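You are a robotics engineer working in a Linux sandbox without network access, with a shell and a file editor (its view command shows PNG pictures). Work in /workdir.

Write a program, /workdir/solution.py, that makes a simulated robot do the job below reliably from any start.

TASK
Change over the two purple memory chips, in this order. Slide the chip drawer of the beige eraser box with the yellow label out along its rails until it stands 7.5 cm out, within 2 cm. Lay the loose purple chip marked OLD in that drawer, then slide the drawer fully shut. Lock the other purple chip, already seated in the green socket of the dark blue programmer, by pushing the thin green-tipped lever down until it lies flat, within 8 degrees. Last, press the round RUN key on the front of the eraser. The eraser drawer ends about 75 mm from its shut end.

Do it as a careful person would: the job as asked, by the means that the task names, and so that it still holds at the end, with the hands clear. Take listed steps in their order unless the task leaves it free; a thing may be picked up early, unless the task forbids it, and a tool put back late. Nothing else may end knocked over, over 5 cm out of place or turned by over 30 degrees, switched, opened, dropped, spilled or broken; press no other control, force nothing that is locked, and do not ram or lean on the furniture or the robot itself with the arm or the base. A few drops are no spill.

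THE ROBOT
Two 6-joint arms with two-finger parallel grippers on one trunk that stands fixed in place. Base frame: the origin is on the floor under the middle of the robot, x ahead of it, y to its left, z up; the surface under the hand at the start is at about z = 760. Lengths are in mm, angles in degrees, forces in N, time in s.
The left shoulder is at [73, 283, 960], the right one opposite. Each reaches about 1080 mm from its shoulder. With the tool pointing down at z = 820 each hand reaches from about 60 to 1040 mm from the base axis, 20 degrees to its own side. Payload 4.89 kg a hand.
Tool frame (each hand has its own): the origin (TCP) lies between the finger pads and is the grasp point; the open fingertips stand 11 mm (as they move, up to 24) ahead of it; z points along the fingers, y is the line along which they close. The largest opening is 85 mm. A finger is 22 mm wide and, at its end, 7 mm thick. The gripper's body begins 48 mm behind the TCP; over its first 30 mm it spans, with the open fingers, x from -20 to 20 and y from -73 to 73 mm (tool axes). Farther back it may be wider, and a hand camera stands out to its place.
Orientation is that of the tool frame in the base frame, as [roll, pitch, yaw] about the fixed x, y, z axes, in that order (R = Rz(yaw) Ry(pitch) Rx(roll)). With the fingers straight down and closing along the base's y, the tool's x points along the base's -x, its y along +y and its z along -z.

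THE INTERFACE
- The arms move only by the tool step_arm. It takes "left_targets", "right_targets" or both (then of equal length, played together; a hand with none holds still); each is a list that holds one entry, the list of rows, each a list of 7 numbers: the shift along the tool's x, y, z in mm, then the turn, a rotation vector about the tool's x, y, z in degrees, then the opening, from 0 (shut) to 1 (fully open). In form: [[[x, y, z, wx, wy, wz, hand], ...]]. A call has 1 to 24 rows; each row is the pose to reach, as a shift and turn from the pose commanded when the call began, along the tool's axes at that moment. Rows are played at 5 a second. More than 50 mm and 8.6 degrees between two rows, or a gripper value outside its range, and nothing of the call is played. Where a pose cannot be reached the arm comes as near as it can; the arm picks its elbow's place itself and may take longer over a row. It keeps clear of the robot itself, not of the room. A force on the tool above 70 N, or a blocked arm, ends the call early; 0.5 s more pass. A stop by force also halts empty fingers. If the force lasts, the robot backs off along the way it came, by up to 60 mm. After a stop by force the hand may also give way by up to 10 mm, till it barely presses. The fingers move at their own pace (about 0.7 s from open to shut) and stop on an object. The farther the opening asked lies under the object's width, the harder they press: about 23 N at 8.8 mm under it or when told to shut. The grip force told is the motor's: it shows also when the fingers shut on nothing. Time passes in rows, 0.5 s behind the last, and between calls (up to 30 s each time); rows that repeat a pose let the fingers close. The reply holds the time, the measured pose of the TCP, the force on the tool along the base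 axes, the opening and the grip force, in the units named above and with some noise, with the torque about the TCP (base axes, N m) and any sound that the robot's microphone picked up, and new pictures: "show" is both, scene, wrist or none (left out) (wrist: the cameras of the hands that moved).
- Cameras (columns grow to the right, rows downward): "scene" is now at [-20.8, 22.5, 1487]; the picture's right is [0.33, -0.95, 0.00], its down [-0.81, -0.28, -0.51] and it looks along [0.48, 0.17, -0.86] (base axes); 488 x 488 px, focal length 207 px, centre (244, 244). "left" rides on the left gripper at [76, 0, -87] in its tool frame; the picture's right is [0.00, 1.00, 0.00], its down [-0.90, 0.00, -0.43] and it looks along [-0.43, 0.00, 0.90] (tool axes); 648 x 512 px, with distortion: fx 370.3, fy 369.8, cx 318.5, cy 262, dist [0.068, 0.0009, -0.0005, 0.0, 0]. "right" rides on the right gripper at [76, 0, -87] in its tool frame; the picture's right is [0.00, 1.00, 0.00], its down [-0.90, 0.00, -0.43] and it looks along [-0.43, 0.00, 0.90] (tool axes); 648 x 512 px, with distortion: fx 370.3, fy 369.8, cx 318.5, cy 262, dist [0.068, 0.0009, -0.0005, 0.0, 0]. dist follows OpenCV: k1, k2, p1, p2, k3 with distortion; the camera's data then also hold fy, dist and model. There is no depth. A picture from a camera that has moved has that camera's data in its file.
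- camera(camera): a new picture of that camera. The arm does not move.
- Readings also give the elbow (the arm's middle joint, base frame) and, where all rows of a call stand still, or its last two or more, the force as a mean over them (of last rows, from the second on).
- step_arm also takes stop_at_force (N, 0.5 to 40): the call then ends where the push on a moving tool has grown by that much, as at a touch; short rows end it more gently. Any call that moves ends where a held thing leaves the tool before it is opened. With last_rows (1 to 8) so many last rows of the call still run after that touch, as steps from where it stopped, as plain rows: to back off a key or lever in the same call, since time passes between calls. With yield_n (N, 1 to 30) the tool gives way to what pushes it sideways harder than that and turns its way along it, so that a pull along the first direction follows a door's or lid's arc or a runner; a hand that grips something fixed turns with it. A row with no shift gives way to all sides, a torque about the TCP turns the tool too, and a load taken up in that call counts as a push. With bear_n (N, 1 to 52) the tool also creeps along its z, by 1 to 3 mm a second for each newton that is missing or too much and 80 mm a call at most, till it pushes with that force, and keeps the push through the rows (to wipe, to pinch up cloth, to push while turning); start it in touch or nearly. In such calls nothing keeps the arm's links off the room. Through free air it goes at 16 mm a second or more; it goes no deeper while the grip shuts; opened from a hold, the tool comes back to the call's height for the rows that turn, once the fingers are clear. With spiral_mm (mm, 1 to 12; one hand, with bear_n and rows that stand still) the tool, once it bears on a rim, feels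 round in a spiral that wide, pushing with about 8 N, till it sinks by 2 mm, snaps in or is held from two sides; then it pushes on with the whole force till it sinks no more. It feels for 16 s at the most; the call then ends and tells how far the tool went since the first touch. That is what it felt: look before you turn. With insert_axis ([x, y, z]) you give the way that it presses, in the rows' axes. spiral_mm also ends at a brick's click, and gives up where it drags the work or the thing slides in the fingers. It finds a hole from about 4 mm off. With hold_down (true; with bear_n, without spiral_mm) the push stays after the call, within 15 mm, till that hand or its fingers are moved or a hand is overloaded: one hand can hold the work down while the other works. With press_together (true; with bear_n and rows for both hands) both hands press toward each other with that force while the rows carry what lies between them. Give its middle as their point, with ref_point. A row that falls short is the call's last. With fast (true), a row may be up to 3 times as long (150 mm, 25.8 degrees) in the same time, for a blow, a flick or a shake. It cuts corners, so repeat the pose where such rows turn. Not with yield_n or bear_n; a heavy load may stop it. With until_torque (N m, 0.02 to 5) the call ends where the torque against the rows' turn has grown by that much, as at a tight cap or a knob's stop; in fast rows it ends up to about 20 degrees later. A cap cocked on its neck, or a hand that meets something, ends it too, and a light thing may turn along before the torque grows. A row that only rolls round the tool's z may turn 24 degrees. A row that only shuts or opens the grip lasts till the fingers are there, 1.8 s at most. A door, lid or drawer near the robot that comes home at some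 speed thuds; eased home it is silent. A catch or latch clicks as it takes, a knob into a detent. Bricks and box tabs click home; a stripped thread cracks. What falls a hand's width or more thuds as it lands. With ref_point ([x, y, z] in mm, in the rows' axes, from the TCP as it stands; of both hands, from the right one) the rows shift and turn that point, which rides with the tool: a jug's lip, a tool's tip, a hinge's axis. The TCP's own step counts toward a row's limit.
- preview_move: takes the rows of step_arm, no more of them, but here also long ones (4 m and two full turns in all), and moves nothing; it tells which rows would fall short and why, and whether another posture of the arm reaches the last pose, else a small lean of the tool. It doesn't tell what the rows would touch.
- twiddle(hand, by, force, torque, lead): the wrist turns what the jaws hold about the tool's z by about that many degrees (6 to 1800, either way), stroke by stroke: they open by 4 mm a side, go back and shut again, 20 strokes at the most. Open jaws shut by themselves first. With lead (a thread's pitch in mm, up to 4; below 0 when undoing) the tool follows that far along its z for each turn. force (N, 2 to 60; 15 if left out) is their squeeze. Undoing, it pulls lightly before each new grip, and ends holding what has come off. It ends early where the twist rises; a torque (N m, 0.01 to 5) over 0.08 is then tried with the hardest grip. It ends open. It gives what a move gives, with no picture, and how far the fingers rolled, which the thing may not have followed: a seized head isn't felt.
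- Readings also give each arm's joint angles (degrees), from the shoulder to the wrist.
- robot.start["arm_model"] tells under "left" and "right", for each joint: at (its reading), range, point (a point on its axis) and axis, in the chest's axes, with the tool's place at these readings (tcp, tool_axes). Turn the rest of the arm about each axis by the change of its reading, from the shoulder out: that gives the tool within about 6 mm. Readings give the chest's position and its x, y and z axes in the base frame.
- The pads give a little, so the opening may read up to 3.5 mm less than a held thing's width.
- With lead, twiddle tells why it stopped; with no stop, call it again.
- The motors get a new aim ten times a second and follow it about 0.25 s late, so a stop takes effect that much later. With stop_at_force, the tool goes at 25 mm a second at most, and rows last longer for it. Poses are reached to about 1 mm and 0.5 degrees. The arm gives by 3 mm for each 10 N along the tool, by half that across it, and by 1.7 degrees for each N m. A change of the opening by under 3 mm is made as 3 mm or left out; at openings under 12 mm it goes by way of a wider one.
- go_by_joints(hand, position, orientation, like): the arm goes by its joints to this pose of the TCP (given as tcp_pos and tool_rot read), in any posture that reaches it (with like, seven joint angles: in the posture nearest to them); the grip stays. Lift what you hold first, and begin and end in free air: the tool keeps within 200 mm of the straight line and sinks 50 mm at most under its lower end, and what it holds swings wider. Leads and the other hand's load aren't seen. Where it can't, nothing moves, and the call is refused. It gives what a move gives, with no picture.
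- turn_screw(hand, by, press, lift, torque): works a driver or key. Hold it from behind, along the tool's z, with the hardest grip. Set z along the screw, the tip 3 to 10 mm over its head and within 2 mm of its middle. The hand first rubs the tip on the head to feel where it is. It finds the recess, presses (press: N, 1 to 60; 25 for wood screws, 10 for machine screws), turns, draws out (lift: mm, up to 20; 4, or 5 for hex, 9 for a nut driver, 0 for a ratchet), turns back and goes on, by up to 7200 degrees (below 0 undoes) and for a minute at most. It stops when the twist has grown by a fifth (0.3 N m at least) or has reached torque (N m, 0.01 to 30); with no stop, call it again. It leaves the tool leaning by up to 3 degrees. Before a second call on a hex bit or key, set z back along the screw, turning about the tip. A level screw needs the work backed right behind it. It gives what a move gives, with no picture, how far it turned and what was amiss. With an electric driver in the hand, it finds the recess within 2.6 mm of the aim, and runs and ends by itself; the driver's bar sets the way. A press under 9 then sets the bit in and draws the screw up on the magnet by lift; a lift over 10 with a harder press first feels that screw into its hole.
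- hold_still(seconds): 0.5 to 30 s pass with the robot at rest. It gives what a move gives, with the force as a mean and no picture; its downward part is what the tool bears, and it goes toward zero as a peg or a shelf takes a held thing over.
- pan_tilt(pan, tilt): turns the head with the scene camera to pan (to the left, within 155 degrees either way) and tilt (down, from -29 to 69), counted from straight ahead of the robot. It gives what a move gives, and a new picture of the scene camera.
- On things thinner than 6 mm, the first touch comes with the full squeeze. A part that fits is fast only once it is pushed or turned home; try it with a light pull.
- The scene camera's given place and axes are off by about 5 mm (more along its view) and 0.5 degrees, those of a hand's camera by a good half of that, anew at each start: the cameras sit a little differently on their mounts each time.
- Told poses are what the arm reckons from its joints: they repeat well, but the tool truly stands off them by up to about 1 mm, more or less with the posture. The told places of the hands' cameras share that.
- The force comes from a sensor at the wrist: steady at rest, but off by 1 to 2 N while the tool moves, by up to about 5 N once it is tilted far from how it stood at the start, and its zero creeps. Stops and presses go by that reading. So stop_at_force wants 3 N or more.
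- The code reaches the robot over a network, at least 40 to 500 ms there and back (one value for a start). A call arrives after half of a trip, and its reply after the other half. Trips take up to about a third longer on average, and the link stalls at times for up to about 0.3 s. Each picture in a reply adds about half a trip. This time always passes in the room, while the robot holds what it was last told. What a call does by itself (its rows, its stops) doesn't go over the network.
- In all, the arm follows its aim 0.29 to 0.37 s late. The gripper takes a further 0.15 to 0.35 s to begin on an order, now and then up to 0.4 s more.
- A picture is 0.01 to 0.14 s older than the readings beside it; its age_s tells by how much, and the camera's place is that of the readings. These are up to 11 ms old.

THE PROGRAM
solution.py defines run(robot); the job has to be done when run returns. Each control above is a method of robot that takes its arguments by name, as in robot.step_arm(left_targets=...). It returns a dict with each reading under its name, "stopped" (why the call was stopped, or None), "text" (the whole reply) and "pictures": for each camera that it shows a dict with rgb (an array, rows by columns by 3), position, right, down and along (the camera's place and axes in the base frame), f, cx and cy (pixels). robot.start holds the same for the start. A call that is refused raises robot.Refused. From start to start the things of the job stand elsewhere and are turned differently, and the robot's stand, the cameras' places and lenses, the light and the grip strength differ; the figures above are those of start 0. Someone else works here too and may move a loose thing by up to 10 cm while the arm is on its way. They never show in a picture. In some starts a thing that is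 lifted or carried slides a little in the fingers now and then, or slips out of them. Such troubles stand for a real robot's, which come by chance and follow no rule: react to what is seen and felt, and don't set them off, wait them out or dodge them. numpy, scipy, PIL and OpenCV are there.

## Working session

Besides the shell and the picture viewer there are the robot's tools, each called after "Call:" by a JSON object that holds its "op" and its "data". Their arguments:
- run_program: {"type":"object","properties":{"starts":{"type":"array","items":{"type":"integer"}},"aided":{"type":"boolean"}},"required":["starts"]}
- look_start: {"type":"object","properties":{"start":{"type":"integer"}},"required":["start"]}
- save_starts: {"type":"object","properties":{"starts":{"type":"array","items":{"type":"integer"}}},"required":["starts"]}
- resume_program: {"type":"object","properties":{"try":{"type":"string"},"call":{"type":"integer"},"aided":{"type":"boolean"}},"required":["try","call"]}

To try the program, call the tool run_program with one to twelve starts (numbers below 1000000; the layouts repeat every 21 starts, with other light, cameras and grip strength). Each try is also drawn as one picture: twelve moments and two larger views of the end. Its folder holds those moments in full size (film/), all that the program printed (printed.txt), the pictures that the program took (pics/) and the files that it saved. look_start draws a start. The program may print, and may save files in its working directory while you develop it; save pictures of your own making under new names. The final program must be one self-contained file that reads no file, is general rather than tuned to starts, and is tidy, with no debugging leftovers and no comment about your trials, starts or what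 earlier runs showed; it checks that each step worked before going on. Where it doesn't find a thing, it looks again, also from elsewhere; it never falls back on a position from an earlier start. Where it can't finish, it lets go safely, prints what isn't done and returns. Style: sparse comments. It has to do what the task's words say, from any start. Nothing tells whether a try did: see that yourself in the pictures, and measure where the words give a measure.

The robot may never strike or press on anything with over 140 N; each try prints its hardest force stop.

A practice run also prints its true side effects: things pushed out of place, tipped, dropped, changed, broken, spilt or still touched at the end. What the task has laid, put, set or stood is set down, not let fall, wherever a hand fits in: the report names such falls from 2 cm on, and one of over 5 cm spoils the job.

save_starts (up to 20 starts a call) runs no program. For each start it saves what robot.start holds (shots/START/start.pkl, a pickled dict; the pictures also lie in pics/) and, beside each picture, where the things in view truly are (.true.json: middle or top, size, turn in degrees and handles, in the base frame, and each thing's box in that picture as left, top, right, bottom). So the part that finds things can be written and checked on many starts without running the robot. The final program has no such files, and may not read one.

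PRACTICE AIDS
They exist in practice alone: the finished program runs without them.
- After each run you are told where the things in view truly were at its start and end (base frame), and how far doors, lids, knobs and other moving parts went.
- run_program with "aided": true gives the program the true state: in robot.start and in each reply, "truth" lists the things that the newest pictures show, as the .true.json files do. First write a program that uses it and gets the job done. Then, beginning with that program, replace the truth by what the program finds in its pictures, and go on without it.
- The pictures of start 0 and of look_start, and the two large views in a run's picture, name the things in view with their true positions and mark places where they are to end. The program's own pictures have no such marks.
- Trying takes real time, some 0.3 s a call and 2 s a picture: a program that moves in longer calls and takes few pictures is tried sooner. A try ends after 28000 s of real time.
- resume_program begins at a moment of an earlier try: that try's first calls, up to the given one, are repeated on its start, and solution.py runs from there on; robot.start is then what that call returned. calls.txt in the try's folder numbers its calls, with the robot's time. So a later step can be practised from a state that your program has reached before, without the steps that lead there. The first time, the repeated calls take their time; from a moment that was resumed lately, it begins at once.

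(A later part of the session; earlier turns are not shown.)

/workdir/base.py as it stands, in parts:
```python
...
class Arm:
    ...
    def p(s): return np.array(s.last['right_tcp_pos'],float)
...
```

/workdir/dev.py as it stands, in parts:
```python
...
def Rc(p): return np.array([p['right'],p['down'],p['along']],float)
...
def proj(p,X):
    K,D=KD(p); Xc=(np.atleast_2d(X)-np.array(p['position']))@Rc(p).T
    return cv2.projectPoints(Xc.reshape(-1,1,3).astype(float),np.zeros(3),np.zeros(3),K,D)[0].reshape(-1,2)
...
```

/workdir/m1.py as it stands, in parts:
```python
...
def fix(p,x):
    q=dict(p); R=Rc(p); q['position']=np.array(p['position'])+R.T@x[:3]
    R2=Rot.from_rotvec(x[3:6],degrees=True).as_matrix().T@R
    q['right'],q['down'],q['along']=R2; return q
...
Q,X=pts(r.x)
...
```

Call:
{"op": "run_program", "data": {"starts": [20,3,15,10,26,1,34,8], "aided": true}}

```text
start 20: the program ran to its end; ended at 92 s after 41 calls; force stops 0; side effects: none; picture: runs/006_start20/film.png
truly, at the start (base frame, mm): eraser drawer middle [835.0, 130.0, 773.0], slid to 30.0 (shut 0.0, open 85.0); used memory chip middle [579.0, -87.0, 763.0], turned 103.0 degrees; eraser tray top [820.0, 130.0, 769.0], turned -90.0 degrees; socket lever middle [605.0, 78.0, 809.0], turned to 50.0 degrees (shut 0.0, open 88.0); eraser start key middle [809.0, 88.0, 824.0], slid to -0.0 (shut 0.0, open 2.0); lamp arm middle [603.0, 179.0, 1172.0], turned to 50.0 degrees (shut 0.0, open 50.0); desk lamp switch middle [519.0, 218.0, 795.0], slid to -0.0 (shut 0.0, open 2.0); write key middle [623.0, 12.0, 789.0], slid to -0.0 (shut 0.0, open 2.0); blank check key middle [655.0, 12.0, 789.0], slid to -0.0 (shut 0.0, open 2.0); blank memory chip middle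 [645.0, 62.0, 799.0], turned -90.0 degrees; static memory chip middle [647.0, -160.0, 768.0], turned -94.0 degrees; chip tray middle [648.0, -140.0, 766.0], turned -90.0 degrees; terminal power key middle [727.0, -75.0, 790.0], slid to -0.0 (shut 0.0, open 2.0); enter key middle [727.0, -121.0, 790.0], slid to -0.0 (shut 0.0, open 2.0); chip programmer middle [645.0, 40.0, 779.0], turned -90.0 degrees; timer chip middle [648.0, -198.0, 768.0], turned -85.0 degrees
truly, at the end (base frame, mm): eraser drawer middle [865.0, 130.0, 773.0], slid to 0.0 (shut 0.0, open 85.0); used memory chip middle [848.0, 130.0, 774.0], turned 90.0 degrees; eraser tray top [850.0, 130.0, 769.0], turned -90.0 degrees; socket lever middle [599.0, 78.0, 795.0], turned to 87.6 degrees (shut 0.0, open 88.0); eraser start key middle [809.0, 88.0, 824.0], slid to -0.0 (shut 0.0, open 2.0); blank memory chip middle [645.0, 62.0, 799.0], turned -90.0 degrees; write key middle [623.0, 12.0, 789.0], slid to -0.0 (shut 0.0, open 2.0); blank check key middle [655.0, 12.0, 789.0], slid to -0.0 (shut 0.0, open 2.0); chip programmer middle [645.0, 40.0, 779.0], turned -90.0 degrees; programmer cable middle [748.0, -2.0, 766.0]; terminal power key middle [727.0, -75.0, 790.0], slid to -0.0 (shut 0.0, open 2.0); lamp arm middle [603.0, 179.0, 1172.0], turned to 50.0 degrees (shut 0.0, open 50.0); desk lamp switch middle [519.0, 218.0, 795.0], slid to -0.0 (shut 0.0, open 2.0); enter key middle [727.0, -121.0, 790.0], slid to -0.0 (shut 0.0, open 2.0); chip tray middle [648.0, -140.0, 766.0], turned -90.0 degrees; static memory chip middle [647.0, -160.0, 768.0], turned -94.0 degrees
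truly, parts that move: eraser drawer slides from 0 (shut) to 85 (open) mm: 30 at the start, -0 to 75 on the way, 0 at the end; socket lever turns from 0 (shut) to 88 (open) degrees: 50 at the start, 50 to 87.6 on the way, 87.6 at the end; eraser start key slides from 0 (shut) to 2 (open) mm: -0 at the start, -0 to -0 on the way, -0 at the end; lamp arm turns from 0 (shut) to 50 (open) degrees: 50 at the start, 50 to 50 on the way, 50 at the end; desk lamp switch slides from 0 (shut) to 2 (open) mm: -0 at the start, -0 to -0 on the way, -0 at the end; write key slides from 0 (shut) to 2 (open) mm: -0 at the start, -0 to -0 on the way, -0 at the end; blank check key slides from 0 (shut) to 2 (open) mm: -0 at the start, -0 to -0 on the way, -0 at the end; terminal power key slides from 0 (shut) to 2 (open) mm: -0 at the start, -0 to -0 on the way, -0 at the end

start 3: the program ran to its end; ended at 98 s after 41 calls; force stops 0; side effects: none; picture: runs/006_start3/film.png
truly, at the start (base frame, mm): eraser drawer middle [885.0, -20.0, 773.0], slid to 30.0 (shut 0.0, open 85.0); used memory chip middle [622.0, 37.0, 763.0], turned -12.0 degrees; eraser tray top [870.0, -20.0, 769.0], turned -90.0 degrees; socket lever middle [655.0, -72.0, 809.0], turned to 50.0 degrees (shut 0.0, open 88.0); eraser start key middle [859.0, -62.0, 824.0], slid to -0.0 (shut 0.0, open 2.0); lamp arm middle [653.0, 29.0, 1172.0], turned to 50.0 degrees (shut 0.0, open 50.0); black wire reel middle [620.0, 352.0, 1046.0], turned -90.0 degrees; green wire reel middle [600.0, 428.0, 1046.0], turned -90.0 degrees; timer chip middle [698.0, -348.0, 768.0], turned -85.0 degrees; static memory chip middle [697.0, -310.0, 768.0], turned -94.0 degrees; desk lamp switch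 middle [569.0, 68.0, 795.0], slid to -0.0 (shut 0.0, open 2.0); capture key middle [777.0, -363.0, 790.0], slid to -0.0 (shut 0.0, open 2.0); memory test key middle [777.0, -317.0, 790.0], slid to -0.0 (shut 0.0, open 2.0); serial terminal middle [844.0, -294.0, 835.0], turned -90.0 degrees; steel tweezers middle [718.0, -414.0, 764.0], turned -6.0 degrees; chip tray middle [698.0, -290.0, 766.0], turned -90.0 degrees
truly, at the end (base frame, mm): eraser drawer middle [917.0, -20.0, 773.0], slid to 0.0 (shut 0.0, open 85.0); used memory chip middle [899.0, -20.0, 774.0], turned -90.0 degrees; eraser tray top [901.0, -20.0, 769.0], turned -90.0 degrees; socket lever middle [649.0, -72.0, 795.0], turned to 86.8 degrees (shut 0.0, open 88.0); eraser start key middle [860.0, -62.0, 824.0], slid to -0.0 (shut 0.0, open 2.0); blank memory chip middle [695.0, -88.0, 799.0], turned -90.0 degrees; write key middle [673.0, -138.0, 789.0], slid to -0.0 (shut 0.0, open 2.0); blank check key middle [705.0, -138.0, 789.0], slid to -0.0 (shut 0.0, open 2.0); chip programmer middle [695.0, -110.0, 779.0], turned -90.0 degrees; programmer cable middle [798.0, -152.0, 766.0]; terminal power key middle [777.0, -225.0, 790.0], slid to -0.0 (shut 0.0, open 2.0); desk lamp switch middle [569.0, 68.0, 795.0], slid to -0.0 (shut 0.0, open 2.0); enter key middle [777.0, -271.0, 790.0], slid to -0.0 (shut 0.0, open 2.0); chip tray middle [698.0, -290.0, 766.0], turned -90.0 degrees; lamp arm middle [653.0, 29.0, 1172.0], turned to 50.0 degrees (shut 0.0, open 50.0); serial terminal middle [844.0, -294.0, 835.0], turned -90.0 degrees
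truly, parts that move: eraser drawer slides from 0 (shut) to 85 (open) mm: 30 at the start, -0 to 73.8 on the way, 0 at the end; socket lever turns from 0 (shut) to 88 (open) degrees: 50 at the start, 50 to 86.8 on the way, 86.8 at the end; eraser start key slides from 0 (shut) to 2 (open) mm: -0 at the start, -0 to -0 on the way, -0 at the end; lamp arm turns from 0 (shut) to 50 (open) degrees: 50 at the start, 50 to 50 on the way, 50 at the end; desk lamp switch slides from 0 (shut) to 2 (open) mm: -0 at the start, -0 to -0 on the way, -0 at the end; capture key slides from 0 (shut) to 2 (open) mm: -0 at the start, -0 to -0 on the way, -0 at the end; memory test key slides from 0 (shut) to 2 (open) mm: -0 at the start, -0 to -0 on the way, -0 at the end; tweezer leg turns from 0 (shut) to 4 (open) degrees: 0 at the start, 0 to 0 on the way, 0 at the end

start 15: the program ran to its end; ended at 97 s after 41 calls; force stops 0; side effects: none; picture: runs/006_start15/film.png
truly, at the start (base frame, mm): eraser drawer middle [935.0, -20.0, 773.0], slid to 30.0 (shut 0.0, open 85.0); used memory chip middle [666.0, -93.0, 763.0], turned 45.0 degrees; eraser tray top [920.0, -20.0, 769.0], turned -90.0 degrees; socket lever middle [705.0, -72.0, 809.0], turned to 50.0 degrees (shut 0.0, open 88.0); eraser start key middle [909.0, -62.0, 824.0], slid to -0.0 (shut 0.0, open 2.0); black wire reel middle [670.0, 352.0, 1046.0], turned -90.0 degrees; green wire reel middle [650.0, 428.0, 1046.0], turned -90.0 degrees; lamp arm middle [703.0, 29.0, 1172.0], turned to 50.0 degrees (shut 0.0, open 50.0); timer chip middle [748.0, -348.0, 768.0], turned -85.0 degrees; static memory chip middle [747.0, -310.0, 768.0], turned -94.0 degrees; desk lamp switch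 middle [619.0, 68.0, 795.0], slid to -0.0 (shut 0.0, open 2.0); yellow wire reel middle [670.0, 504.0, 1046.0], turned -90.0 degrees; capture key middle [827.0, -363.0, 790.0], slid to -0.0 (shut 0.0, open 2.0); steel tweezers middle [768.0, -414.0, 764.0], turned -6.0 degrees; memory test key middle [827.0, -317.0, 790.0], slid to -0.0 (shut 0.0, open 2.0); tweezer leg middle [760.0, -409.0, 763.0], turned to 0.0 degrees (shut 0.0, open 4.0)
truly, at the end (base frame, mm): eraser drawer middle [967.0, -20.0, 773.0], slid to 0.0 (shut 0.0, open 85.0); used memory chip middle [950.0, -20.0, 774.0], turned -90.0 degrees; eraser tray top [952.0, -20.0, 769.0], turned -91.0 degrees; socket lever middle [699.0, -72.0, 795.0], turned to 88.0 degrees (shut 0.0, open 88.0); eraser start key middle [910.0, -62.0, 824.0], slid to -0.0 (shut 0.0, open 2.0); blank memory chip middle [745.0, -88.0, 799.0], turned -90.0 degrees; write key middle [723.0, -138.0, 789.0], slid to -0.0 (shut 0.0, open 2.0); blank check key middle [755.0, -138.0, 789.0], slid to -0.0 (shut 0.0, open 2.0); chip programmer middle [745.0, -110.0, 779.0], turned -90.0 degrees; programmer cable middle [848.0, -152.0, 766.0]; terminal power key middle [827.0, -225.0, 790.0], slid to -0.0 (shut 0.0, open 2.0); desk lamp switch middle [619.0, 68.0, 795.0], slid to -0.0 (shut 0.0, open 2.0); black wire reel middle [670.0, 352.0, 1046.0], turned -90.0 degrees; enter key middle [827.0, -271.0, 790.0], slid to -0.0 (shut 0.0, open 2.0); chip tray middle [748.0, -290.0, 766.0], turned -90.0 degrees; green wire reel middle [650.0, 428.0, 1046.0], turned -90.0 degrees
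truly, parts that move: eraser drawer slides from 0 (shut) to 85 (open) mm: 30 at the start, -0 to 75.2 on the way, 0 at the end; socket lever turns from 0 (shut) to 88 (open) degrees: 50 at the start, 50 to 88 on the way, 88 at the end; eraser start key slides from 0 (shut) to 2 (open) mm: -0 at the start, -0 to -0 on the way, -0 at the end; lamp arm turns from 0 (shut) to 50 (open) degrees: 50 at the start, 50 to 50 on the way, 50 at the end; desk lamp switch slides from 0 (shut) to 2 (open) mm: -0 at the start, -0 to -0 on the way, -0 at the end; capture key slides from 0 (shut) to 2 (open) mm: -0 at the start, -0 to -0 on the way, -0 at the end; memory test key slides from 0 (shut) to 2 (open) mm: -0 at the start, -0 to -0 on the way, -0 at the end; tweezer leg turns from 0 (shut) to 4 (open) degrees: 0 at the start, 0 to 0 on the way, 0 at the end

start 10: the program ran to its end; ended at 105 s after 49 calls; force stops 0; side effects: none; picture: runs/006_start10/film.png
truly, at the start (base frame, mm): eraser drawer middle [935.0, 30.0, 773.0], slid to 30.0 (shut 0.0, open 85.0); used memory chip middle [626.0, 68.0, 763.0], turned -157.0 degrees; eraser tray top [920.0, 30.0, 769.0], turned -90.0 degrees; socket lever middle [705.0, -22.0, 809.0], turned to 50.0 degrees (shut 0.0, open 88.0); black wire reel middle [670.0, 402.0, 1046.0], turned -90.0 degrees; green wire reel middle [650.0, 478.0, 1046.0], turned -90.0 degrees; lamp arm middle [703.0, 79.0, 1172.0], turned to 50.0 degrees (shut 0.0, open 50.0); desk lamp switch middle [619.0, 118.0, 795.0], slid to -0.0 (shut 0.0, open 2.0); yellow wire reel middle [670.0, 554.0, 1046.0], turned -90.0 degrees; static memory chip middle [747.0, -260.0, 768.0], turned -94.0 degrees; timer chip middle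 [748.0, -298.0, 768.0], turned -85.0 degrees; chip tray middle [748.0, -240.0, 766.0], turned -90.0 degrees; lamp shade middle [974.0, -154.0, 1209.0], turned to 0.0 degrees (shut 0.0, open 40.0); steel tweezers middle [768.0, -364.0, 764.0], turned -6.0 degrees; write key middle [723.0, -88.0, 789.0], slid to -0.0 (shut 0.0, open 2.0); memory test key middle [827.0, -267.0, 790.0], slid to -0.0 (shut 0.0, open 2.0)
truly, at the end (base frame, mm): eraser drawer middle [965.0, 30.0, 773.0], slid to 0.0 (shut 0.0, open 85.0); used memory chip middle [950.0, 30.0, 774.0], turned 91.0 degrees; eraser tray top [950.0, 31.0, 769.0], turned -90.0 degrees; socket lever middle [699.0, -22.0, 795.0], turned to 88.0 degrees (shut 0.0, open 88.0); eraser start key middle [909.0, -11.0, 824.0], slid to -0.0 (shut 0.0, open 2.0); blank memory chip middle [745.0, -38.0, 799.0], turned -90.0 degrees; write key middle [723.0, -88.0, 789.0], slid to -0.0 (shut 0.0, open 2.0); blank check key middle [755.0, -88.0, 789.0], slid to -0.0 (shut 0.0, open 2.0); chip programmer middle [745.0, -60.0, 779.0], turned -90.0 degrees; programmer cable middle [848.0, -102.0, 766.0]; terminal power key middle [827.0, -175.0, 790.0], slid to -0.0 (shut 0.0, open 2.0); desk lamp switch middle [619.0, 118.0, 795.0], slid to -0.0 (shut 0.0, open 2.0); enter key middle [827.0, -221.0, 790.0], slid to -0.0 (shut 0.0, open 2.0); chip tray middle [748.0, -240.0, 766.0], turned -90.0 degrees; black wire reel middle [670.0, 402.0, 1046.0], turned -90.0 degrees; serial terminal middle [894.0, -244.0, 835.0], turned -90.0 degrees
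truly, parts that move: eraser drawer slides from 0 (shut) to 85 (open) mm: 30 at the start, -0 to 76.3 on the way, 0 at the end; socket lever turns from 0 (shut) to 88 (open) degrees: 50 at the start, 50 to 88 on the way, 88 at the end; lamp arm turns from 0 (shut) to 50 (open) degrees: 50 at the start, 50 to 50 on the way, 50 at the end; desk lamp switch slides from 0 (shut) to 2 (open) mm: -0 at the start, -0 to -0 on the way, -0 at the end; lamp shade turns from 0 (shut) to 40 (open) degrees: 0 at the start, 0 to 0 on the way, 0 at the end; write key slides from 0 (shut) to 2 (open) mm: -0 at the start, -0 to -0 on the way, -0 at the end; memory test key slides from 0 (shut) to 2 (open) mm: -0 at the start, -0 to -0 on the way, -0 at the end; eraser start key slides from 0 (shut) to 2 (open) mm: -0 at the start, -0 to -0 on the way, -0 at the end

start 26: the program ran to its end; ended at 86 s after 41 calls; force stops 0; side effects: none; picture: runs/006_start26/film.png
truly, at the start (base frame, mm): eraser drawer middle [935.0, -20.0, 773.0], slid to 30.0 (shut 0.0, open 85.0); used memory chip middle [606.0, -271.0, 763.0], turned 149.0 degrees; eraser tray top [920.0, -20.0, 769.0], turned -90.0 degrees; socket lever middle [705.0, -72.0, 809.0], turned to 50.0 degrees (shut 0.0, open 88.0); black wire reel middle [670.0, 352.0, 1046.0], turned -90.0 degrees; green wire reel middle [650.0, 428.0, 1046.0], turned -90.0 degrees; lamp arm middle [703.0, 29.0, 1172.0], turned to 50.0 degrees (shut 0.0, open 50.0); desk lamp switch middle [619.0, 68.0, 795.0], slid to -0.0 (shut 0.0, open 2.0); yellow wire reel middle [670.0, 504.0, 1046.0], turned -90.0 degrees; timer chip middle [748.0, -348.0, 768.0], turned -85.0 degrees; static memory chip middle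 [747.0, -310.0, 768.0], turned -94.0 degrees; chip tray middle [748.0, -290.0, 766.0], turned -90.0 degrees; steel tweezers middle [768.0, -414.0, 764.0], turned -6.0 degrees; tweezer leg middle [760.0, -409.0, 763.0], turned to 0.0 degrees (shut 0.0, open 4.0); capture key middle [827.0, -363.0, 790.0], slid to -0.0 (shut 0.0, open 2.0); memory test key middle [827.0, -317.0, 790.0], slid to -0.0 (shut 0.0, open 2.0)
truly, at the end (base frame, mm): eraser drawer middle [966.0, -19.0, 773.0], slid to 0.0 (shut 0.0, open 85.0); eraser tray top [951.0, -19.0, 769.0], turned -90.0 degrees; socket lever middle [699.0, -72.0, 795.0], turned to 87.6 degrees (shut 0.0, open 88.0); eraser start key middle [910.0, -61.0, 824.0], slid to -0.0 (shut 0.0, open 2.0); blank memory chip middle [745.0, -88.0, 799.0], turned -90.0 degrees; write key middle [723.0, -138.0, 789.0], slid to -0.0 (shut 0.0, open 2.0); blank check key middle [755.0, -138.0, 789.0], slid to -0.0 (shut 0.0, open 2.0); chip programmer middle [745.0, -110.0, 779.0], turned -90.0 degrees; programmer cable middle [848.0, -152.0, 766.0]; terminal power key middle [827.0, -225.0, 790.0], slid to -0.0 (shut 0.0, open 2.0); desk lamp switch middle [619.0, 68.0, 795.0], slid to -0.0 (shut 0.0, open 2.0); enter key middle [827.0, -271.0, 790.0], slid to -0.0 (shut 0.0, open 2.0); black wire reel middle [670.0, 352.0, 1046.0], turned -90.0 degrees; chip tray middle [748.0, -290.0, 766.0], turned -90.0 degrees; serial terminal middle [894.0, -294.0, 835.0], turned -90.0 degrees; green wire reel middle [650.0, 428.0, 1046.0], turned -90.0 degrees
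truly, parts that move: eraser drawer slides from 0 (shut) to 85 (open) mm: 30 at the start, -0 to 73.8 on the way, 0 at the end; socket lever turns from 0 (shut) to 88 (open) degrees: 50 at the start, 50 to 87.6 on the way, 87.6 at the end; lamp arm turns from 0 (shut) to 50 (open) degrees: 50 at the start, 50 to 50 on the way, 50 at the end; desk lamp switch slides from 0 (shut) to 2 (open) mm: -0 at the start, -0 to -0 on the way, -0 at the end; tweezer leg turns from 0 (shut) to 4 (open) degrees: 0 at the start, 0 to 0 on the way, 0 at the end; capture key slides from 0 (shut) to 2 (open) mm: -0 at the start, -0 to -0 on the way, -0 at the end; memory test key slides from 0 (shut) to 2 (open) mm: -0 at the start, -0 to -0 on the way, -0 at the end; eraser start key slides from 0 (shut) to 2 (open) mm: -0 at the start, -0 to -0 on the way, -0 at the end

start 1: the program ran to its end; ended at 85 s after 41 calls; force stops 0; side effects: none; picture: runs/006_start1/film.png
truly, at the start (base frame, mm): eraser drawer middle [935.0, 80.0, 773.0], slid to 30.0 (shut 0.0, open 85.0); used memory chip middle [500.0, -148.0, 763.0], turned 125.0 degrees; eraser tray top [920.0, 80.0, 769.0], turned -90.0 degrees; socket lever middle [705.0, 28.0, 809.0], turned to 50.0 degrees (shut 0.0, open 88.0); desk lamp switch middle [619.0, 168.0, 795.0], slid to -0.0 (shut 0.0, open 2.0); lamp arm middle [703.0, 129.0, 1172.0], turned to 50.0 degrees (shut 0.0, open 50.0); static memory chip middle [747.0, -210.0, 768.0], turned -94.0 degrees; write key middle [723.0, -38.0, 789.0], slid to -0.0 (shut 0.0, open 2.0); chip tray middle [748.0, -190.0, 766.0], turned -90.0 degrees; timer chip middle [748.0, -248.0, 768.0], turned -85.0 degrees; blank check key middle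 [755.0, -38.0, 789.0], slid to -0.0 (shut 0.0, open 2.0); enter key middle [827.0, -171.0, 790.0], slid to -0.0 (shut 0.0, open 2.0); memory test key middle [827.0, -217.0, 790.0], slid to -0.0 (shut 0.0, open 2.0); terminal power key middle [827.0, -125.0, 790.0], slid to -0.0 (shut 0.0, open 2.0); blank memory chip middle [745.0, 12.0, 799.0], turned -90.0 degrees; serial terminal middle [894.0, -194.0, 835.0], turned -90.0 degrees
truly, at the end (base frame, mm): eraser drawer middle [967.0, 80.0, 773.0], slid to 0.0 (shut 0.0, open 85.0); eraser tray top [952.0, 80.0, 769.0], turned -90.0 degrees; socket lever middle [699.0, 28.0, 795.0], turned to 88.0 degrees (shut 0.0, open 88.0); eraser start key middle [911.0, 38.0, 824.0], slid to -0.0 (shut 0.0, open 2.0); blank memory chip middle [745.0, 12.0, 799.0], turned -90.0 degrees; write key middle [723.0, -38.0, 789.0], slid to -0.0 (shut 0.0, open 2.0); blank check key middle [755.0, -38.0, 789.0], slid to -0.0 (shut 0.0, open 2.0); chip programmer middle [745.0, -10.0, 779.0], turned -90.0 degrees; programmer cable middle [848.0, -52.0, 766.0]; terminal power key middle [827.0, -125.0, 790.0], slid to -0.0 (shut 0.0, open 2.0); desk lamp switch middle [619.0, 168.0, 795.0], slid to -0.0 (shut 0.0, open 2.0); enter key middle [827.0, -171.0, 790.0], slid to -0.0 (shut 0.0, open 2.0); chip tray middle [748.0, -190.0, 766.0], turned -90.0 degrees; serial terminal middle [894.0, -194.0, 835.0], turned -90.0 degrees; chip eraser middle [992.0, 80.0, 803.0], turned -90.0 degrees; lamp arm middle [703.0, 129.0, 1172.0], turned to 50.0 degrees (shut 0.0, open 50.0)
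truly, parts that move: eraser drawer slides from 0 (shut) to 85 (open) mm: 30 at the start, -0 to 74.1 on the way, 0 at the end; socket lever turns from 0 (shut) to 88 (open) degrees: 50 at the start, 50 to 88 on the way, 88 at the end; desk lamp switch slides from 0 (shut) to 2 (open) mm: -0 at the start, -0 to -0 on the way, -0 at the end; lamp arm turns from 0 (shut) to 50 (open) degrees: 50 at the start, 50 to 50 on the way, 50 at the end; write key slides from 0 (shut) to 2 (open) mm: -0 at the start, -0 to -0 on the way, -0 at the end; blank check key slides from 0 (shut) to 2 (open) mm: -0 at the start, -0 to -0 on the way, -0 at the end; enter key slides from 0 (shut) to 2 (open) mm: -0 at the start, -0 to -0 on the way, -0 at the end; memory test key slides from 0 (shut) to 2 (open) mm: -0 at the start, -0 to -0 on the way, -0 at the end

start 34: the program ran to its end; ended at 101 s after 49 calls; force stops 0; side effects: none; picture: runs/006_start34/film.png
truly, at the start (base frame, mm): eraser drawer middle [935.0, 30.0, 773.0], slid to 30.0 (shut 0.0, open 85.0); used memory chip middle [626.0, -66.0, 763.0], turned 70.0 degrees; eraser tray top [920.0, 30.0, 769.0], turned -90.0 degrees; socket lever middle [705.0, -22.0, 809.0], turned to 50.0 degrees (shut 0.0, open 88.0); black wire reel middle [670.0, 402.0, 1046.0], turned -90.0 degrees; lamp arm middle [703.0, 79.0, 1172.0], turned to 50.0 degrees (shut 0.0, open 50.0); green wire reel middle [650.0, 478.0, 1046.0], turned -90.0 degrees; desk lamp switch middle [619.0, 118.0, 795.0], slid to -0.0 (shut 0.0, open 2.0); yellow wire reel middle [670.0, 554.0, 1046.0], turned -90.0 degrees; static memory chip middle [747.0, -260.0, 768.0], turned -94.0 degrees; timer chip middle [748.0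, -298.0, 768.0], turned -85.0 degrees; chip tray middle [748.0, -240.0, 766.0], turned -90.0 degrees; write key middle [723.0, -88.0, 789.0], slid to -0.0 (shut 0.0, open 2.0); steel tweezers middle [768.0, -364.0, 764.0], turned -6.0 degrees; blank check key middle [755.0, -88.0, 789.0], slid to -0.0 (shut 0.0, open 2.0); memory test key middle [827.0, -267.0, 790.0], slid to -0.0 (shut 0.0, open 2.0)
truly, at the end (base frame, mm): eraser drawer middle [965.0, 30.0, 773.0], slid to 0.0 (shut 0.0, open 85.0); used memory chip middle [950.0, 29.0, 774.0], turned 90.0 degrees; eraser tray top [950.0, 30.0, 769.0], turned -90.0 degrees; socket lever middle [699.0, -22.0, 795.0], turned to 88.0 degrees (shut 0.0, open 88.0); eraser start key middle [909.0, -12.0, 824.0], slid to -0.0 (shut 0.0, open 2.0); blank memory chip middle [745.0, -38.0, 799.0], turned -90.0 degrees; write key middle [723.0, -88.0, 789.0], slid to -0.0 (shut 0.0, open 2.0); blank check key middle [755.0, -88.0, 789.0], slid to -0.0 (shut 0.0, open 2.0); chip programmer middle [745.0, -60.0, 779.0], turned -90.0 degrees; programmer cable middle [848.0, -102.0, 766.0]; terminal power key middle [827.0, -175.0, 790.0], slid to -0.0 (shut 0.0, open 2.0); desk lamp switch middle [619.0, 118.0, 795.0], slid to -0.0 (shut 0.0, open 2.0); enter key middle [827.0, -221.0, 790.0], slid to -0.0 (shut 0.0, open 2.0); chip tray middle [748.0, -240.0, 766.0], turned -90.0 degrees; black wire reel middle [670.0, 402.0, 1046.0], turned -90.0 degrees; serial terminal middle [894.0, -244.0, 835.0], turned -90.0 degrees
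truly, parts that move: eraser drawer slides from 0 (shut) to 85 (open) mm: 30 at the start, -0 to 76 on the way, 0 at the end; socket lever turns from 0 (shut) to 88 (open) degrees: 50 at the start, 50 to 88 on the way, 88 at the end; lamp arm turns from 0 (shut) to 50 (open) degrees: 50 at the start, 50 to 50 on the way, 50 at the end; desk lamp switch slides from 0 (shut) to 2 (open) mm: -0 at the start, -0 to -0 on the way, -0 at the end; write key slides from 0 (shut) to 2 (open) mm: -0 at the start, -0 to -0 on the way, -0 at the end; blank check key slides from 0 (shut) to 2 (open) mm: -0 at the start, -0 to -0 on the way, -0 at the end; memory test key slides from 0 (shut) to 2 (open) mm: -0 at the start, -0 to -0 on the way, -0 at the end; eraser start key slides from 0 (shut) to 2 (open) mm: -0 at the start, -0 to -0 on the way, -0 at the end

start 8: the program ran to its end; ended at 86 s after 41 calls; force stops 0; side effects: none; picture: runs/006_start8/film.png
truly, at the start (base frame, mm): eraser drawer middle [935.0, 30.0, 773.0], slid to 30.0 (shut 0.0, open 85.0); used memory chip middle [561.0, -189.0, 763.0], turned -140.0 degrees; eraser tray top [920.0, 30.0, 769.0], turned -90.0 degrees; socket lever middle [705.0, -22.0, 809.0], turned to 50.0 degrees (shut 0.0, open 88.0); eraser start key middle [909.0, -12.0, 824.0], slid to -0.0 (shut 0.0, open 2.0); black wire reel middle [670.0, 402.0, 1046.0], turned -90.0 degrees; green wire reel middle [650.0, 478.0, 1046.0], turned -90.0 degrees; lamp arm middle [703.0, 79.0, 1172.0], turned to 50.0 degrees (shut 0.0, open 50.0); desk lamp switch middle [619.0, 118.0, 795.0], slid to -0.0 (shut 0.0, open 2.0); yellow wire reel middle [670.0, 554.0, 1046.0], turned -90.0 degrees; timer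 chip middle [748.0, -298.0, 768.0], turned -85.0 degrees; static memory chip middle [747.0, -260.0, 768.0], turned -94.0 degrees; steel tweezers middle [768.0, -364.0, 764.0], turned -6.0 degrees; chip tray middle [748.0, -240.0, 766.0], turned -90.0 degrees; tweezer leg middle [760.0, -359.0, 763.0], turned to 0.0 degrees (shut 0.0, open 4.0); red wire reel middle [650.0, 630.0, 1046.0], turned -90.0 degrees
truly, at the end (base frame, mm): eraser drawer middle [965.0, 30.0, 773.0], slid to 0.0 (shut 0.0, open 85.0); eraser tray top [950.0, 30.0, 769.0], turned -90.0 degrees; socket lever middle [699.0, -22.0, 795.0], turned to 88.0 degrees (shut 0.0, open 88.0); eraser start key middle [909.0, -12.0, 824.0], slid to -0.0 (shut 0.0, open 2.0); blank memory chip middle [745.0, -38.0, 799.0], turned -90.0 degrees; write key middle [723.0, -88.0, 789.0], slid to -0.0 (shut 0.0, open 2.0); blank check key middle [755.0, -88.0, 789.0], slid to -0.0 (shut 0.0, open 2.0); chip programmer middle [745.0, -60.0, 779.0], turned -90.0 degrees; programmer cable middle [848.0, -102.0, 766.0]; terminal power key middle [827.0, -175.0, 790.0], slid to -0.0 (shut 0.0, open 2.0); black wire reel middle [670.0, 402.0, 1046.0], turned -90.0 degrees; desk lamp switch middle [619.0, 118.0, 795.0], slid to -0.0 (shut 0.0, open 2.0); enter key middle [827.0, -221.0, 790.0], slid to -0.0 (shut 0.0, open 2.0); chip tray middle [748.0, -240.0, 766.0], turned -90.0 degrees; green wire reel middle [650.0, 478.0, 1046.0], turned -90.0 degrees; memory test key middle [827.0, -267.0, 790.0], slid to -0.0 (shut 0.0, open 2.0)
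truly, parts that move: eraser drawer slides from 0 (shut) to 85 (open) mm: 30 at the start, -0 to 75.9 on the way, 0 at the end; socket lever turns from 0 (shut) to 88 (open) degrees: 50 at the start, 50 to 88 on the way, 88 at the end; eraser start key slides from 0 (shut) to 2 (open) mm: -0 at the start, -0 to -0 on the way, -0 at the end; lamp arm turns from 0 (shut) to 50 (open) degrees: 50 at the start, 50 to 50 on the way, 50 at the end; desk lamp switch slides from 0 (shut) to 2 (open) mm: -0 at the start, -0 to -0 on the way, -0 at the end; tweezer leg turns from 0 (shut) to 4 (open) degrees: 0 at the start, 0 to 0 on the way, 0 at the end; capture key slides from 0 (shut) to 2 (open) mm: -0 at the start, -0 to -0 on the way, -0 at the end; write key slides from 0 (shut) to 2 (open) mm: -0 at the start, -0 to -0 on the way, -0 at the end
```

```bash
cd /workdir; for s in 10 34; do echo == $s; grep -E 'LOOK [CNGH]' runs/006_start$s/log.txt; done; grep -h 'stop [^N]' runs/006_*/log.txt | cut -c1-250 | grep -v 'as much as was asked' | head; grep -h -A12 'LOOK G' runs/006_start10/log.txt | cut -c1-150 | head -14;  grep -h -A8 'LOOK G' runs/006_start34/log.txt | cut -c1-150 | head -9
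```

```text
== 10
LOOK C [626.0, 68.0, 763.0] -157.0 0
LOOK C [626.0, 68.0, 763.0] -157.0 0
LOOK N [626.0, 68.0, 763.0] -157.0 0
LOOK G [698.0, 49.0, 763.0] -164.0 0
LOOK C [698.0, 49.0, 763.0] -164.0 0
LOOK N [698.0, 49.0, 763.0] -164.0 0
LOOK G [698.0, 49.0, 763.0] -164.0 0
LOOK H [697.0, 49.0, 832.0] -163.0 1
LOOK H2 [872.0, 31.0, 831.0] 91.0 1
== 34
LOOK C [626.0, -66.0, 763.0] 70.0 0
LOOK C [626.0, -66.0, 763.0] 70.0 0
LOOK N [626.0, -66.0, 763.0] 70.0 0
LOOK G [622.0, -9.0, 763.0] 78.0 0
LOOK C [622.0, -9.0, 763.0] 78.0 0
LOOK N [622.0, -9.0, 763.0] 78.0 0
LOOK G [622.0, -9.0, 763.0] 78.0 0
LOOK H [622.0, -9.0, 832.0] 78.0 1
LOOK H2 [874.0, 31.0, 832.0] 90.0 2
LOOK G [698.0, 49.0, 763.0] -164.0 0
move [626.8  66.2 788. ] -> [627.1, 66.6, 788.1] [-180.0, 20.0, -66.8] F [1.6, -0.4, 1.2] w 34.0 0.0 stop None t 36.2
move [627.1  66.6 788.1] -> [627.1, 66.6, 788.1] [-180.0, 20.0, -66.8] F [1.5, -0.5, 1.2] w 0.0 16.5 stop None t 38.6
move [627.1  66.6 868.1] -> [627.6, 65.8, 867.8] [-179.9, 20.0, -66.8] F [1.0, -0.4, 0.3] w 34.0 0.0 stop None t 40.0
move [660. -50. 900.] -> [659.9, -50.0, 900.4] [179.9, 15.1, -179.9] F [0.7, -0.1, 0.0] w 34.0 0.0 stop None t 43.8
move [546. -80. 973.] -> [546.6, -79.2, 973.3] [-180.0, -0.1, -179.8] F [0.6, -0.1, 0.1] w 85.1 0.2 stop None t 45.8
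LOOK C [698.0, 49.0, 763.0] -164.0 0
move [609.4 -48.  876.5] -> [609.8, -48.5, 876.0] [-180.0, 20.1, -74.1] F [0.9, -0.5, -0.1] w 85.1 0.1 stop None t 49.7
move [700.2  41.4 856.5] -> [700.1, 41.0, 856.7] [-179.9, 19.9, -74.0] F [0.6, 0.0, 0.2] w 60.5 0.0 stop None t 51.7
LOOK N [698.0, 49.0, 763.0] -164.0 0
move [698.5  47.1 811.5] -> [698.4, 47.2, 811.4] [179.8, 19.9, -74.0] F [0.9, -0.7, 0.5] w 34.4 0.0 stop None t 53.4
LOOK G [698.0, 49.0, 763.0] -164.0 0
move [698.5  47.1 788. ] -> [698.2, 47.0, 788.2] [179.8, 19.9, -74.0] F [1.2, 0.0, 0.2] w 34.4 0.0 stop None t 55.5
move [698.2  47.  788.2] -> [698.2, 47.0, 788.2] [179.8, 19.9, -74.0] F [1.0, -0.2, 0.1] w 15.1 21.1 stop None t 57.9
LOOK G [622.0, -9.0, 763.0] 78.0 0
move [624.2 -65.3 788. ] -> [624.2, -65.2, 787.9] [-179.9, 20.0, 160.3] F [-0.3, -0.1, -0.1] w 34.4 0.1 stop None t 34.3
move [624.2 -65.2 787.9] -> [624.2, -65.2, 787.8] [-179.9, 20.0, 160.3] F [-0.2, -0.2, -0.2] w 0.0 31.2 stop None t 36.8
move [624.2 -65.2 867.8] -> [623.8, -65.2, 868.0] [-179.9, 20.0, 160.3] F [0.3, 0.0, -0.7] w 34.0 0.0 stop None t 38.8
move [660. -50. 900.] -> [660.3, -50.4, 900.0] [180.0, 15.1, 179.7] F [-0.6, 0.0, -0.2] w 34.0 0.1 stop None t 40.3
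move [546. -80. 973.] -> [546.0, -80.6, 973.5] [-179.9, -0.1, -180.0] F [0.2, 0.6, 0.1] w 84.8 0.1 stop None t 42.4
LOOK C [622.0, -9.0, 763.0] 78.0 0
move [612.  -50.4 876.5] -> [611.6, -49.5, 876.5] [179.9, 19.9, 168.3] F [-0.4, -0.4, 0.0] w 84.8 0.0 stop None t 44.4
move [614.2  -7.3 856.5] -> [614.3, -7.6, 856.4] [179.8, 20.0, 167.7] F [0.1, -0.8, -0.4] w 60.0 0.1 stop None t 46.1
```

```bash
cd /workdir; cat >> dev.py <<'E'
def recs(pat='runs/006_*'):
    for d in sorted(glob.glob(pat)):
        r,o=pickle.load(open(d+'/rec.pkl','rb')); yield d,r,o
def grid(ims,cols,out,scale=1):
    ims=[cv2.resize(i,None,fx=scale,fy=scale,interpolation=cv2.INTER_AREA) if scale!=1 else i for i in ims]
    while len(ims)%cols: ims.append(ims[0]*0)
    cv2.imwrite(out,np.vstack([np.hstack(ims[i:i+cols]) for i in range(0,len(ims),cols)]))
def up(p): return p['rgb'][::-1,::-1,::-1].copy()
E
python3 -c "
from dev import *
R=list(recs()); ims=[]
for tag,ks in [('S',[0,2,4,6]),('C',[1,3,5,7]),('P',[0,1,4,7]),('N',[2,3,4,5])]:
    for k in ks: ims.append(up([x for x in R[k][1] if x[0]==tag][0][1]))
grid(ims,4,'v/s.png',.75); print([r[0] for r in R])"
```

```text
['runs/006_start1', 'runs/006_start10', 'runs/006_start15', 'runs/006_start20', 'runs/006_start26', 'runs/006_start3', 'runs/006_start34', 'runs/006_start8']
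```

View /workdir/v/s.png

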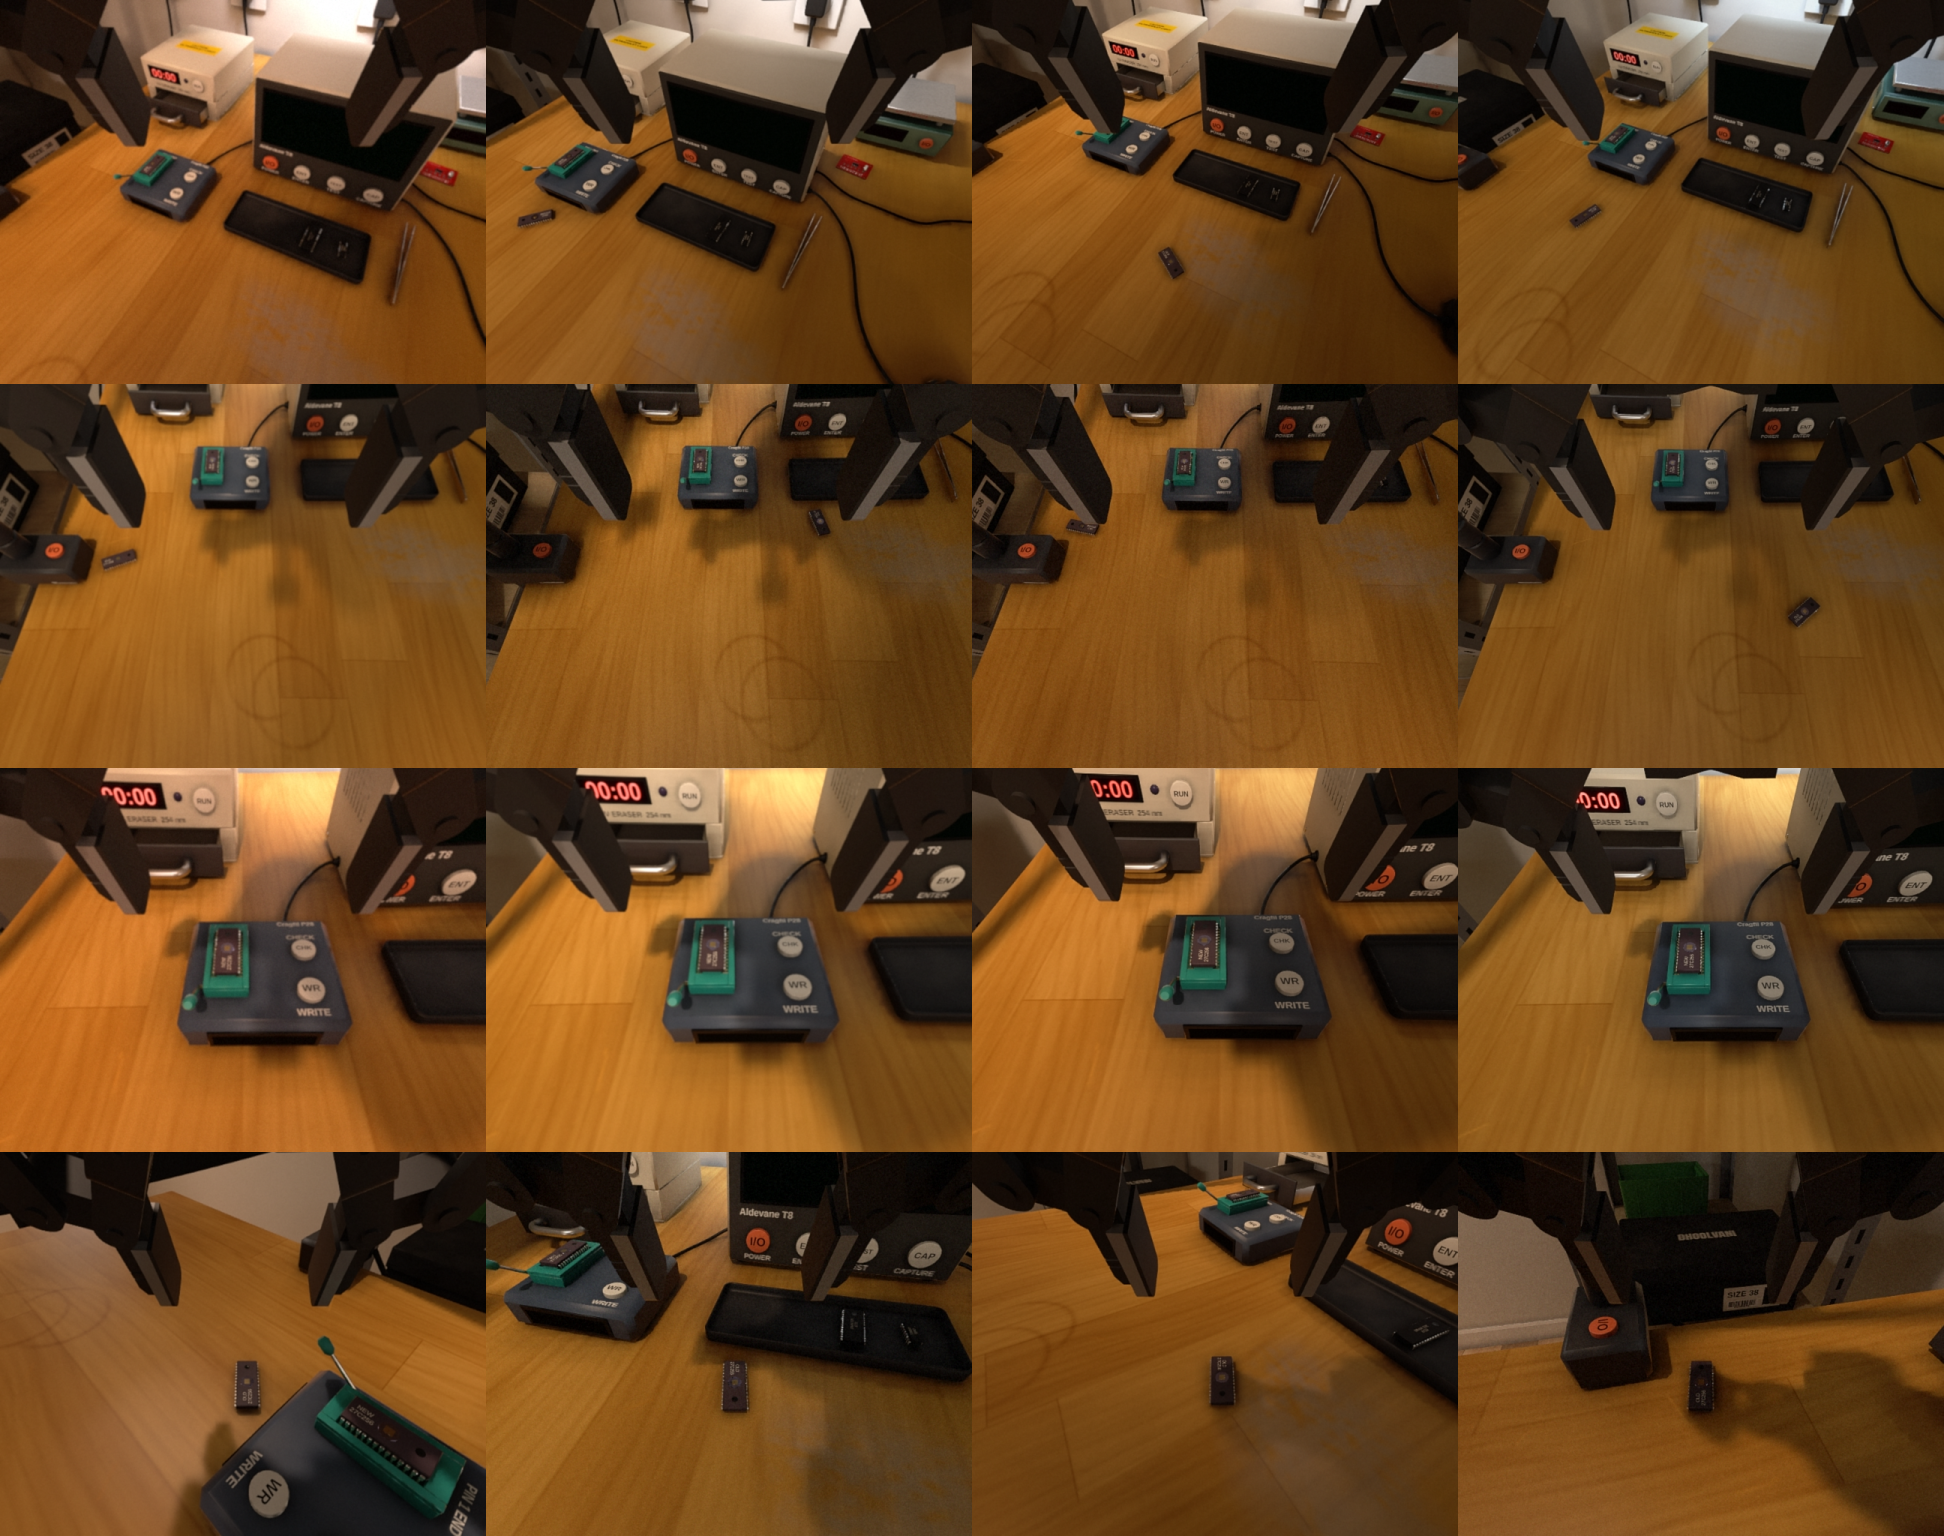

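```bash
cd /workdir; cat >> dev.py <<'E'
def rect(p,o,a,b,ra,rb,s=6,g=.6,step=10):
    A,B=np.meshgrid(np.arange(ra[0],ra[1],np.sign(ra[1]-ra[0])/s),np.arange(rb[0],rb[1],np.sign(rb[1]-rb[0])/s))
    W=np.array(o)+A[...,None]*np.array(a)+B[...,None]*np.array(b)
    m=proj(p,W.reshape(-1,3)).reshape(*A.shape,2).astype(np.float32)
    im=cv2.remap(p['rgb'][:,:,::-1].copy(),m,None,cv2.INTER_CUBIC)
    im=(255*(im/255.)**g).astype(np.uint8)
    for t in range(min(ra),max(ra)+1):
        if t%step==0: x=int(abs(t-ra[0])*s); cv2.putText(im,str(t),(x-10,12),0,.4,(0,255,0),1)
    for t in range(min(rb),max(rb)+1):
        if t%step==0:
            y=int(abs(t-rb[0])*s); cv2.putText(im,str(t),(0,y+4),0,.4,(0,255,0),1)
            for u in range(min(ra),max(ra)+1):
                if u%step==0: cv2.circle(im,(int(abs(u-ra[0])*s),y),1,(0,255,0),-1)
    return im
def fix(p,x):
    q=dict(p); R=Rc(p); q['position']=np.array(p['position'])+R.T@x[:3]
    R2=Rot.from_rotvec(x[3:6],degrees=True).as_matrix().T@R
    q['right'],q['down'],q['along']=R2; return q
E
python3 -c "
from dev import *
import m1
ims=[]
p=m1.Q[11]; R=Rot.from_euler('xyz',[179.9,-0.2,179.7],degrees=True).as_matrix(); t=np.array([379.8,-75.4,803.5])
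for sg in (1,-1): ims.append(rect(p,t+11*R[:,0],sg*R[:,1],R[:,2],(25,65),(-40,20),8,step=5))
for k in [3,4]:
    x=[x for x in list(recs())[k][1] if x[0]=='E30'][0]
    ims.append(rect(x[1],x[3]+11*x[4][:,0],x[4][:,1],x[4][:,2],(25,65),(-40,20),8,step=5))
grid(ims,4,'v/s.png')"
```

```text
(no output)
```

View /workdir/v/s.png

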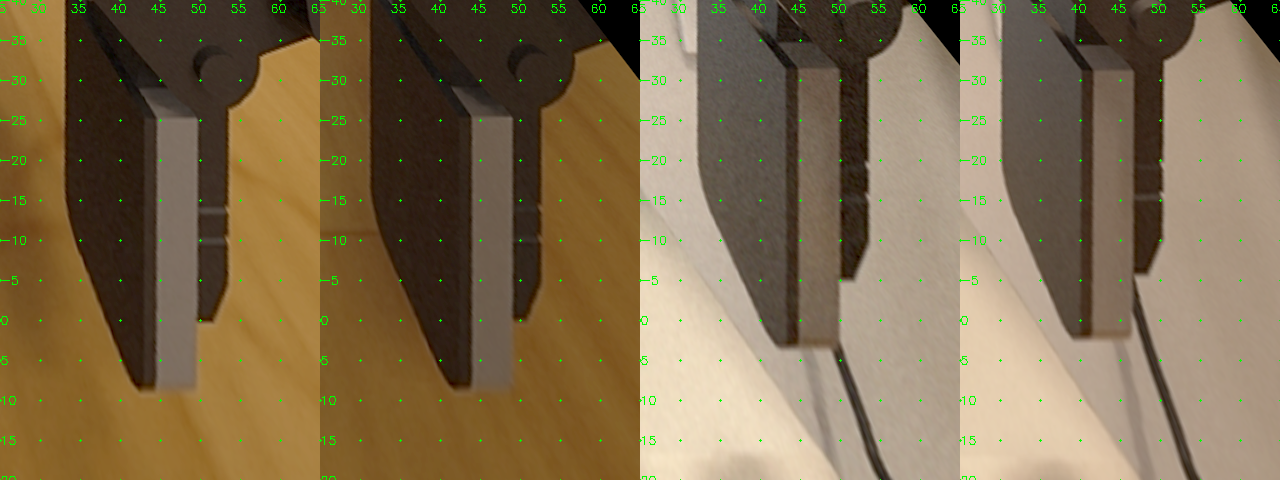

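```bash
cd /workdir; cat > m3.py <<'E'
from dev import *
def med(p,X,r=2):
    u,v=proj(p,np.array(X,float))[0].round().astype(int)
    return np.median(p['rgb'][v-r:v+r+1,u-r:u+r+1].reshape(-1,3),0).astype(int)
for d,r,o in recs():
    D={x[0]:x for x in r}
    E,P,N,C=D['E30'][1],D['P'][1],D['N'],D['C'][1]
    c=[t for t in N[2] if t['name']=='used memory chip'][0]
    a=np.radians(c['yaw']+90); f=np.array([np.cos(a),np.sin(a),0]); cc=np.array([*c['centre'][:2],767])
    pts=np.array([cc+f*s+np.array([-f[1],f[0],0])*t for s in range(-13,14,2) for t in (-3,0,3)])
    uv=proj(N[1],pts).round().astype(int); ch=np.median(N[1]['rgb'][uv[:,1],uv[:,0]],0).astype(int)
    ch2=med(D['E75c'][1],o+[780,130,778],3)
    print(d[9:],'label',med(E,o+[883,95,848]),'beige',med(E,o+[845,130,848]),'wood',med(C,o+[480,0,760]),'stain',med(C,o+[525,-170,760]),'chip',ch,ch2,'tray',med(D['E75c'][1],o+[780,105,770]),'blue',med(P,o+[640,35,787]),'sock',med(P,o+[622,62,797]),'blk',med(C,o+[630,-80,764]))
E
python3 m3.py; python3 -c "
from dev import *
import m1
R=list(recs()); ims=[]
for k,tag in [(3,'E30'),(0,'E75c'),(5,'E0')]:
    ims.append(up([x for x in R[k][1] if x[0]==tag][0][1])[80:512,130:510])
for k,tag in [(3,'P'),(0,'P88'),(5,'G')]:
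    ims.append(cv2.resize(up([x for x in R[k][1] if x[0]==tag][0][1])[130:418,220:473],(380,432)))
grid(ims,3,'v/s.png')"
```

```text
start1 label [255 190  23] beige [185 147 119] wood [166  96  31] stain [125  78  40] chip [57 35 26] [109  79  63] tray [91 66 48] blue [66 59 61] sock [ 42 112  87] blk [20 15 13]
start10 label [242 186  19] beige [147 132 111] wood [164 105  35] stain [118  83  47] chip [72 52 42] [70 50 41] tray [87 73 55] blue [55 56 59] sock [ 43 126 101] blk [18 16 15]
start15 label [207 155  15] beige [123 106  87] wood [133  82  27] stain [101  69  39] chip [61 44 39] [46 28 26] tray [78 62 47] blue [45 43 44] sock [ 35 103  83] blk [14 11  9]
start20 label [202 155  19] beige [124 112  95] wood [164 107  39] stain [93 67 35] chip [53 37 34] [103  85  72] tray [60 48 34] blue [48 50 52] sock [ 36 112  90] blk [13 12 11]
start26 label [188 138  22] beige [122 105  84] wood [147  91  29] stain [94 64 34] chip [31 19 17] [55 36 30] tray [64 50 34] blue [50 50 51] sock [ 46 106  84] blk [12  9  8]
start3 label [197 152  17] beige [119 106  90] wood [128  81  26] stain [97 66 36] chip [22 14 12] [34 20 17] tray [67 54 42] blue [41 40 42] sock [28 88 70] blk [14 11 11]
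start34 label [175 142  25] beige [120 114 103] wood [123  81  29] stain [103  74  46] chip [34 26 24] [54 41 36] tray [66 58 49] blue [42 45 51] sock [25 84 70] blk [14 13 13]
start8 label [217 174  23] beige [142 132 112] wood [130  87  31] stain [103  74  44] chip [46 33 31] [46 32 32] tray [70 61 48] blue [49 51 56] sock [ 31 104  88] blk [17 15 15]
```

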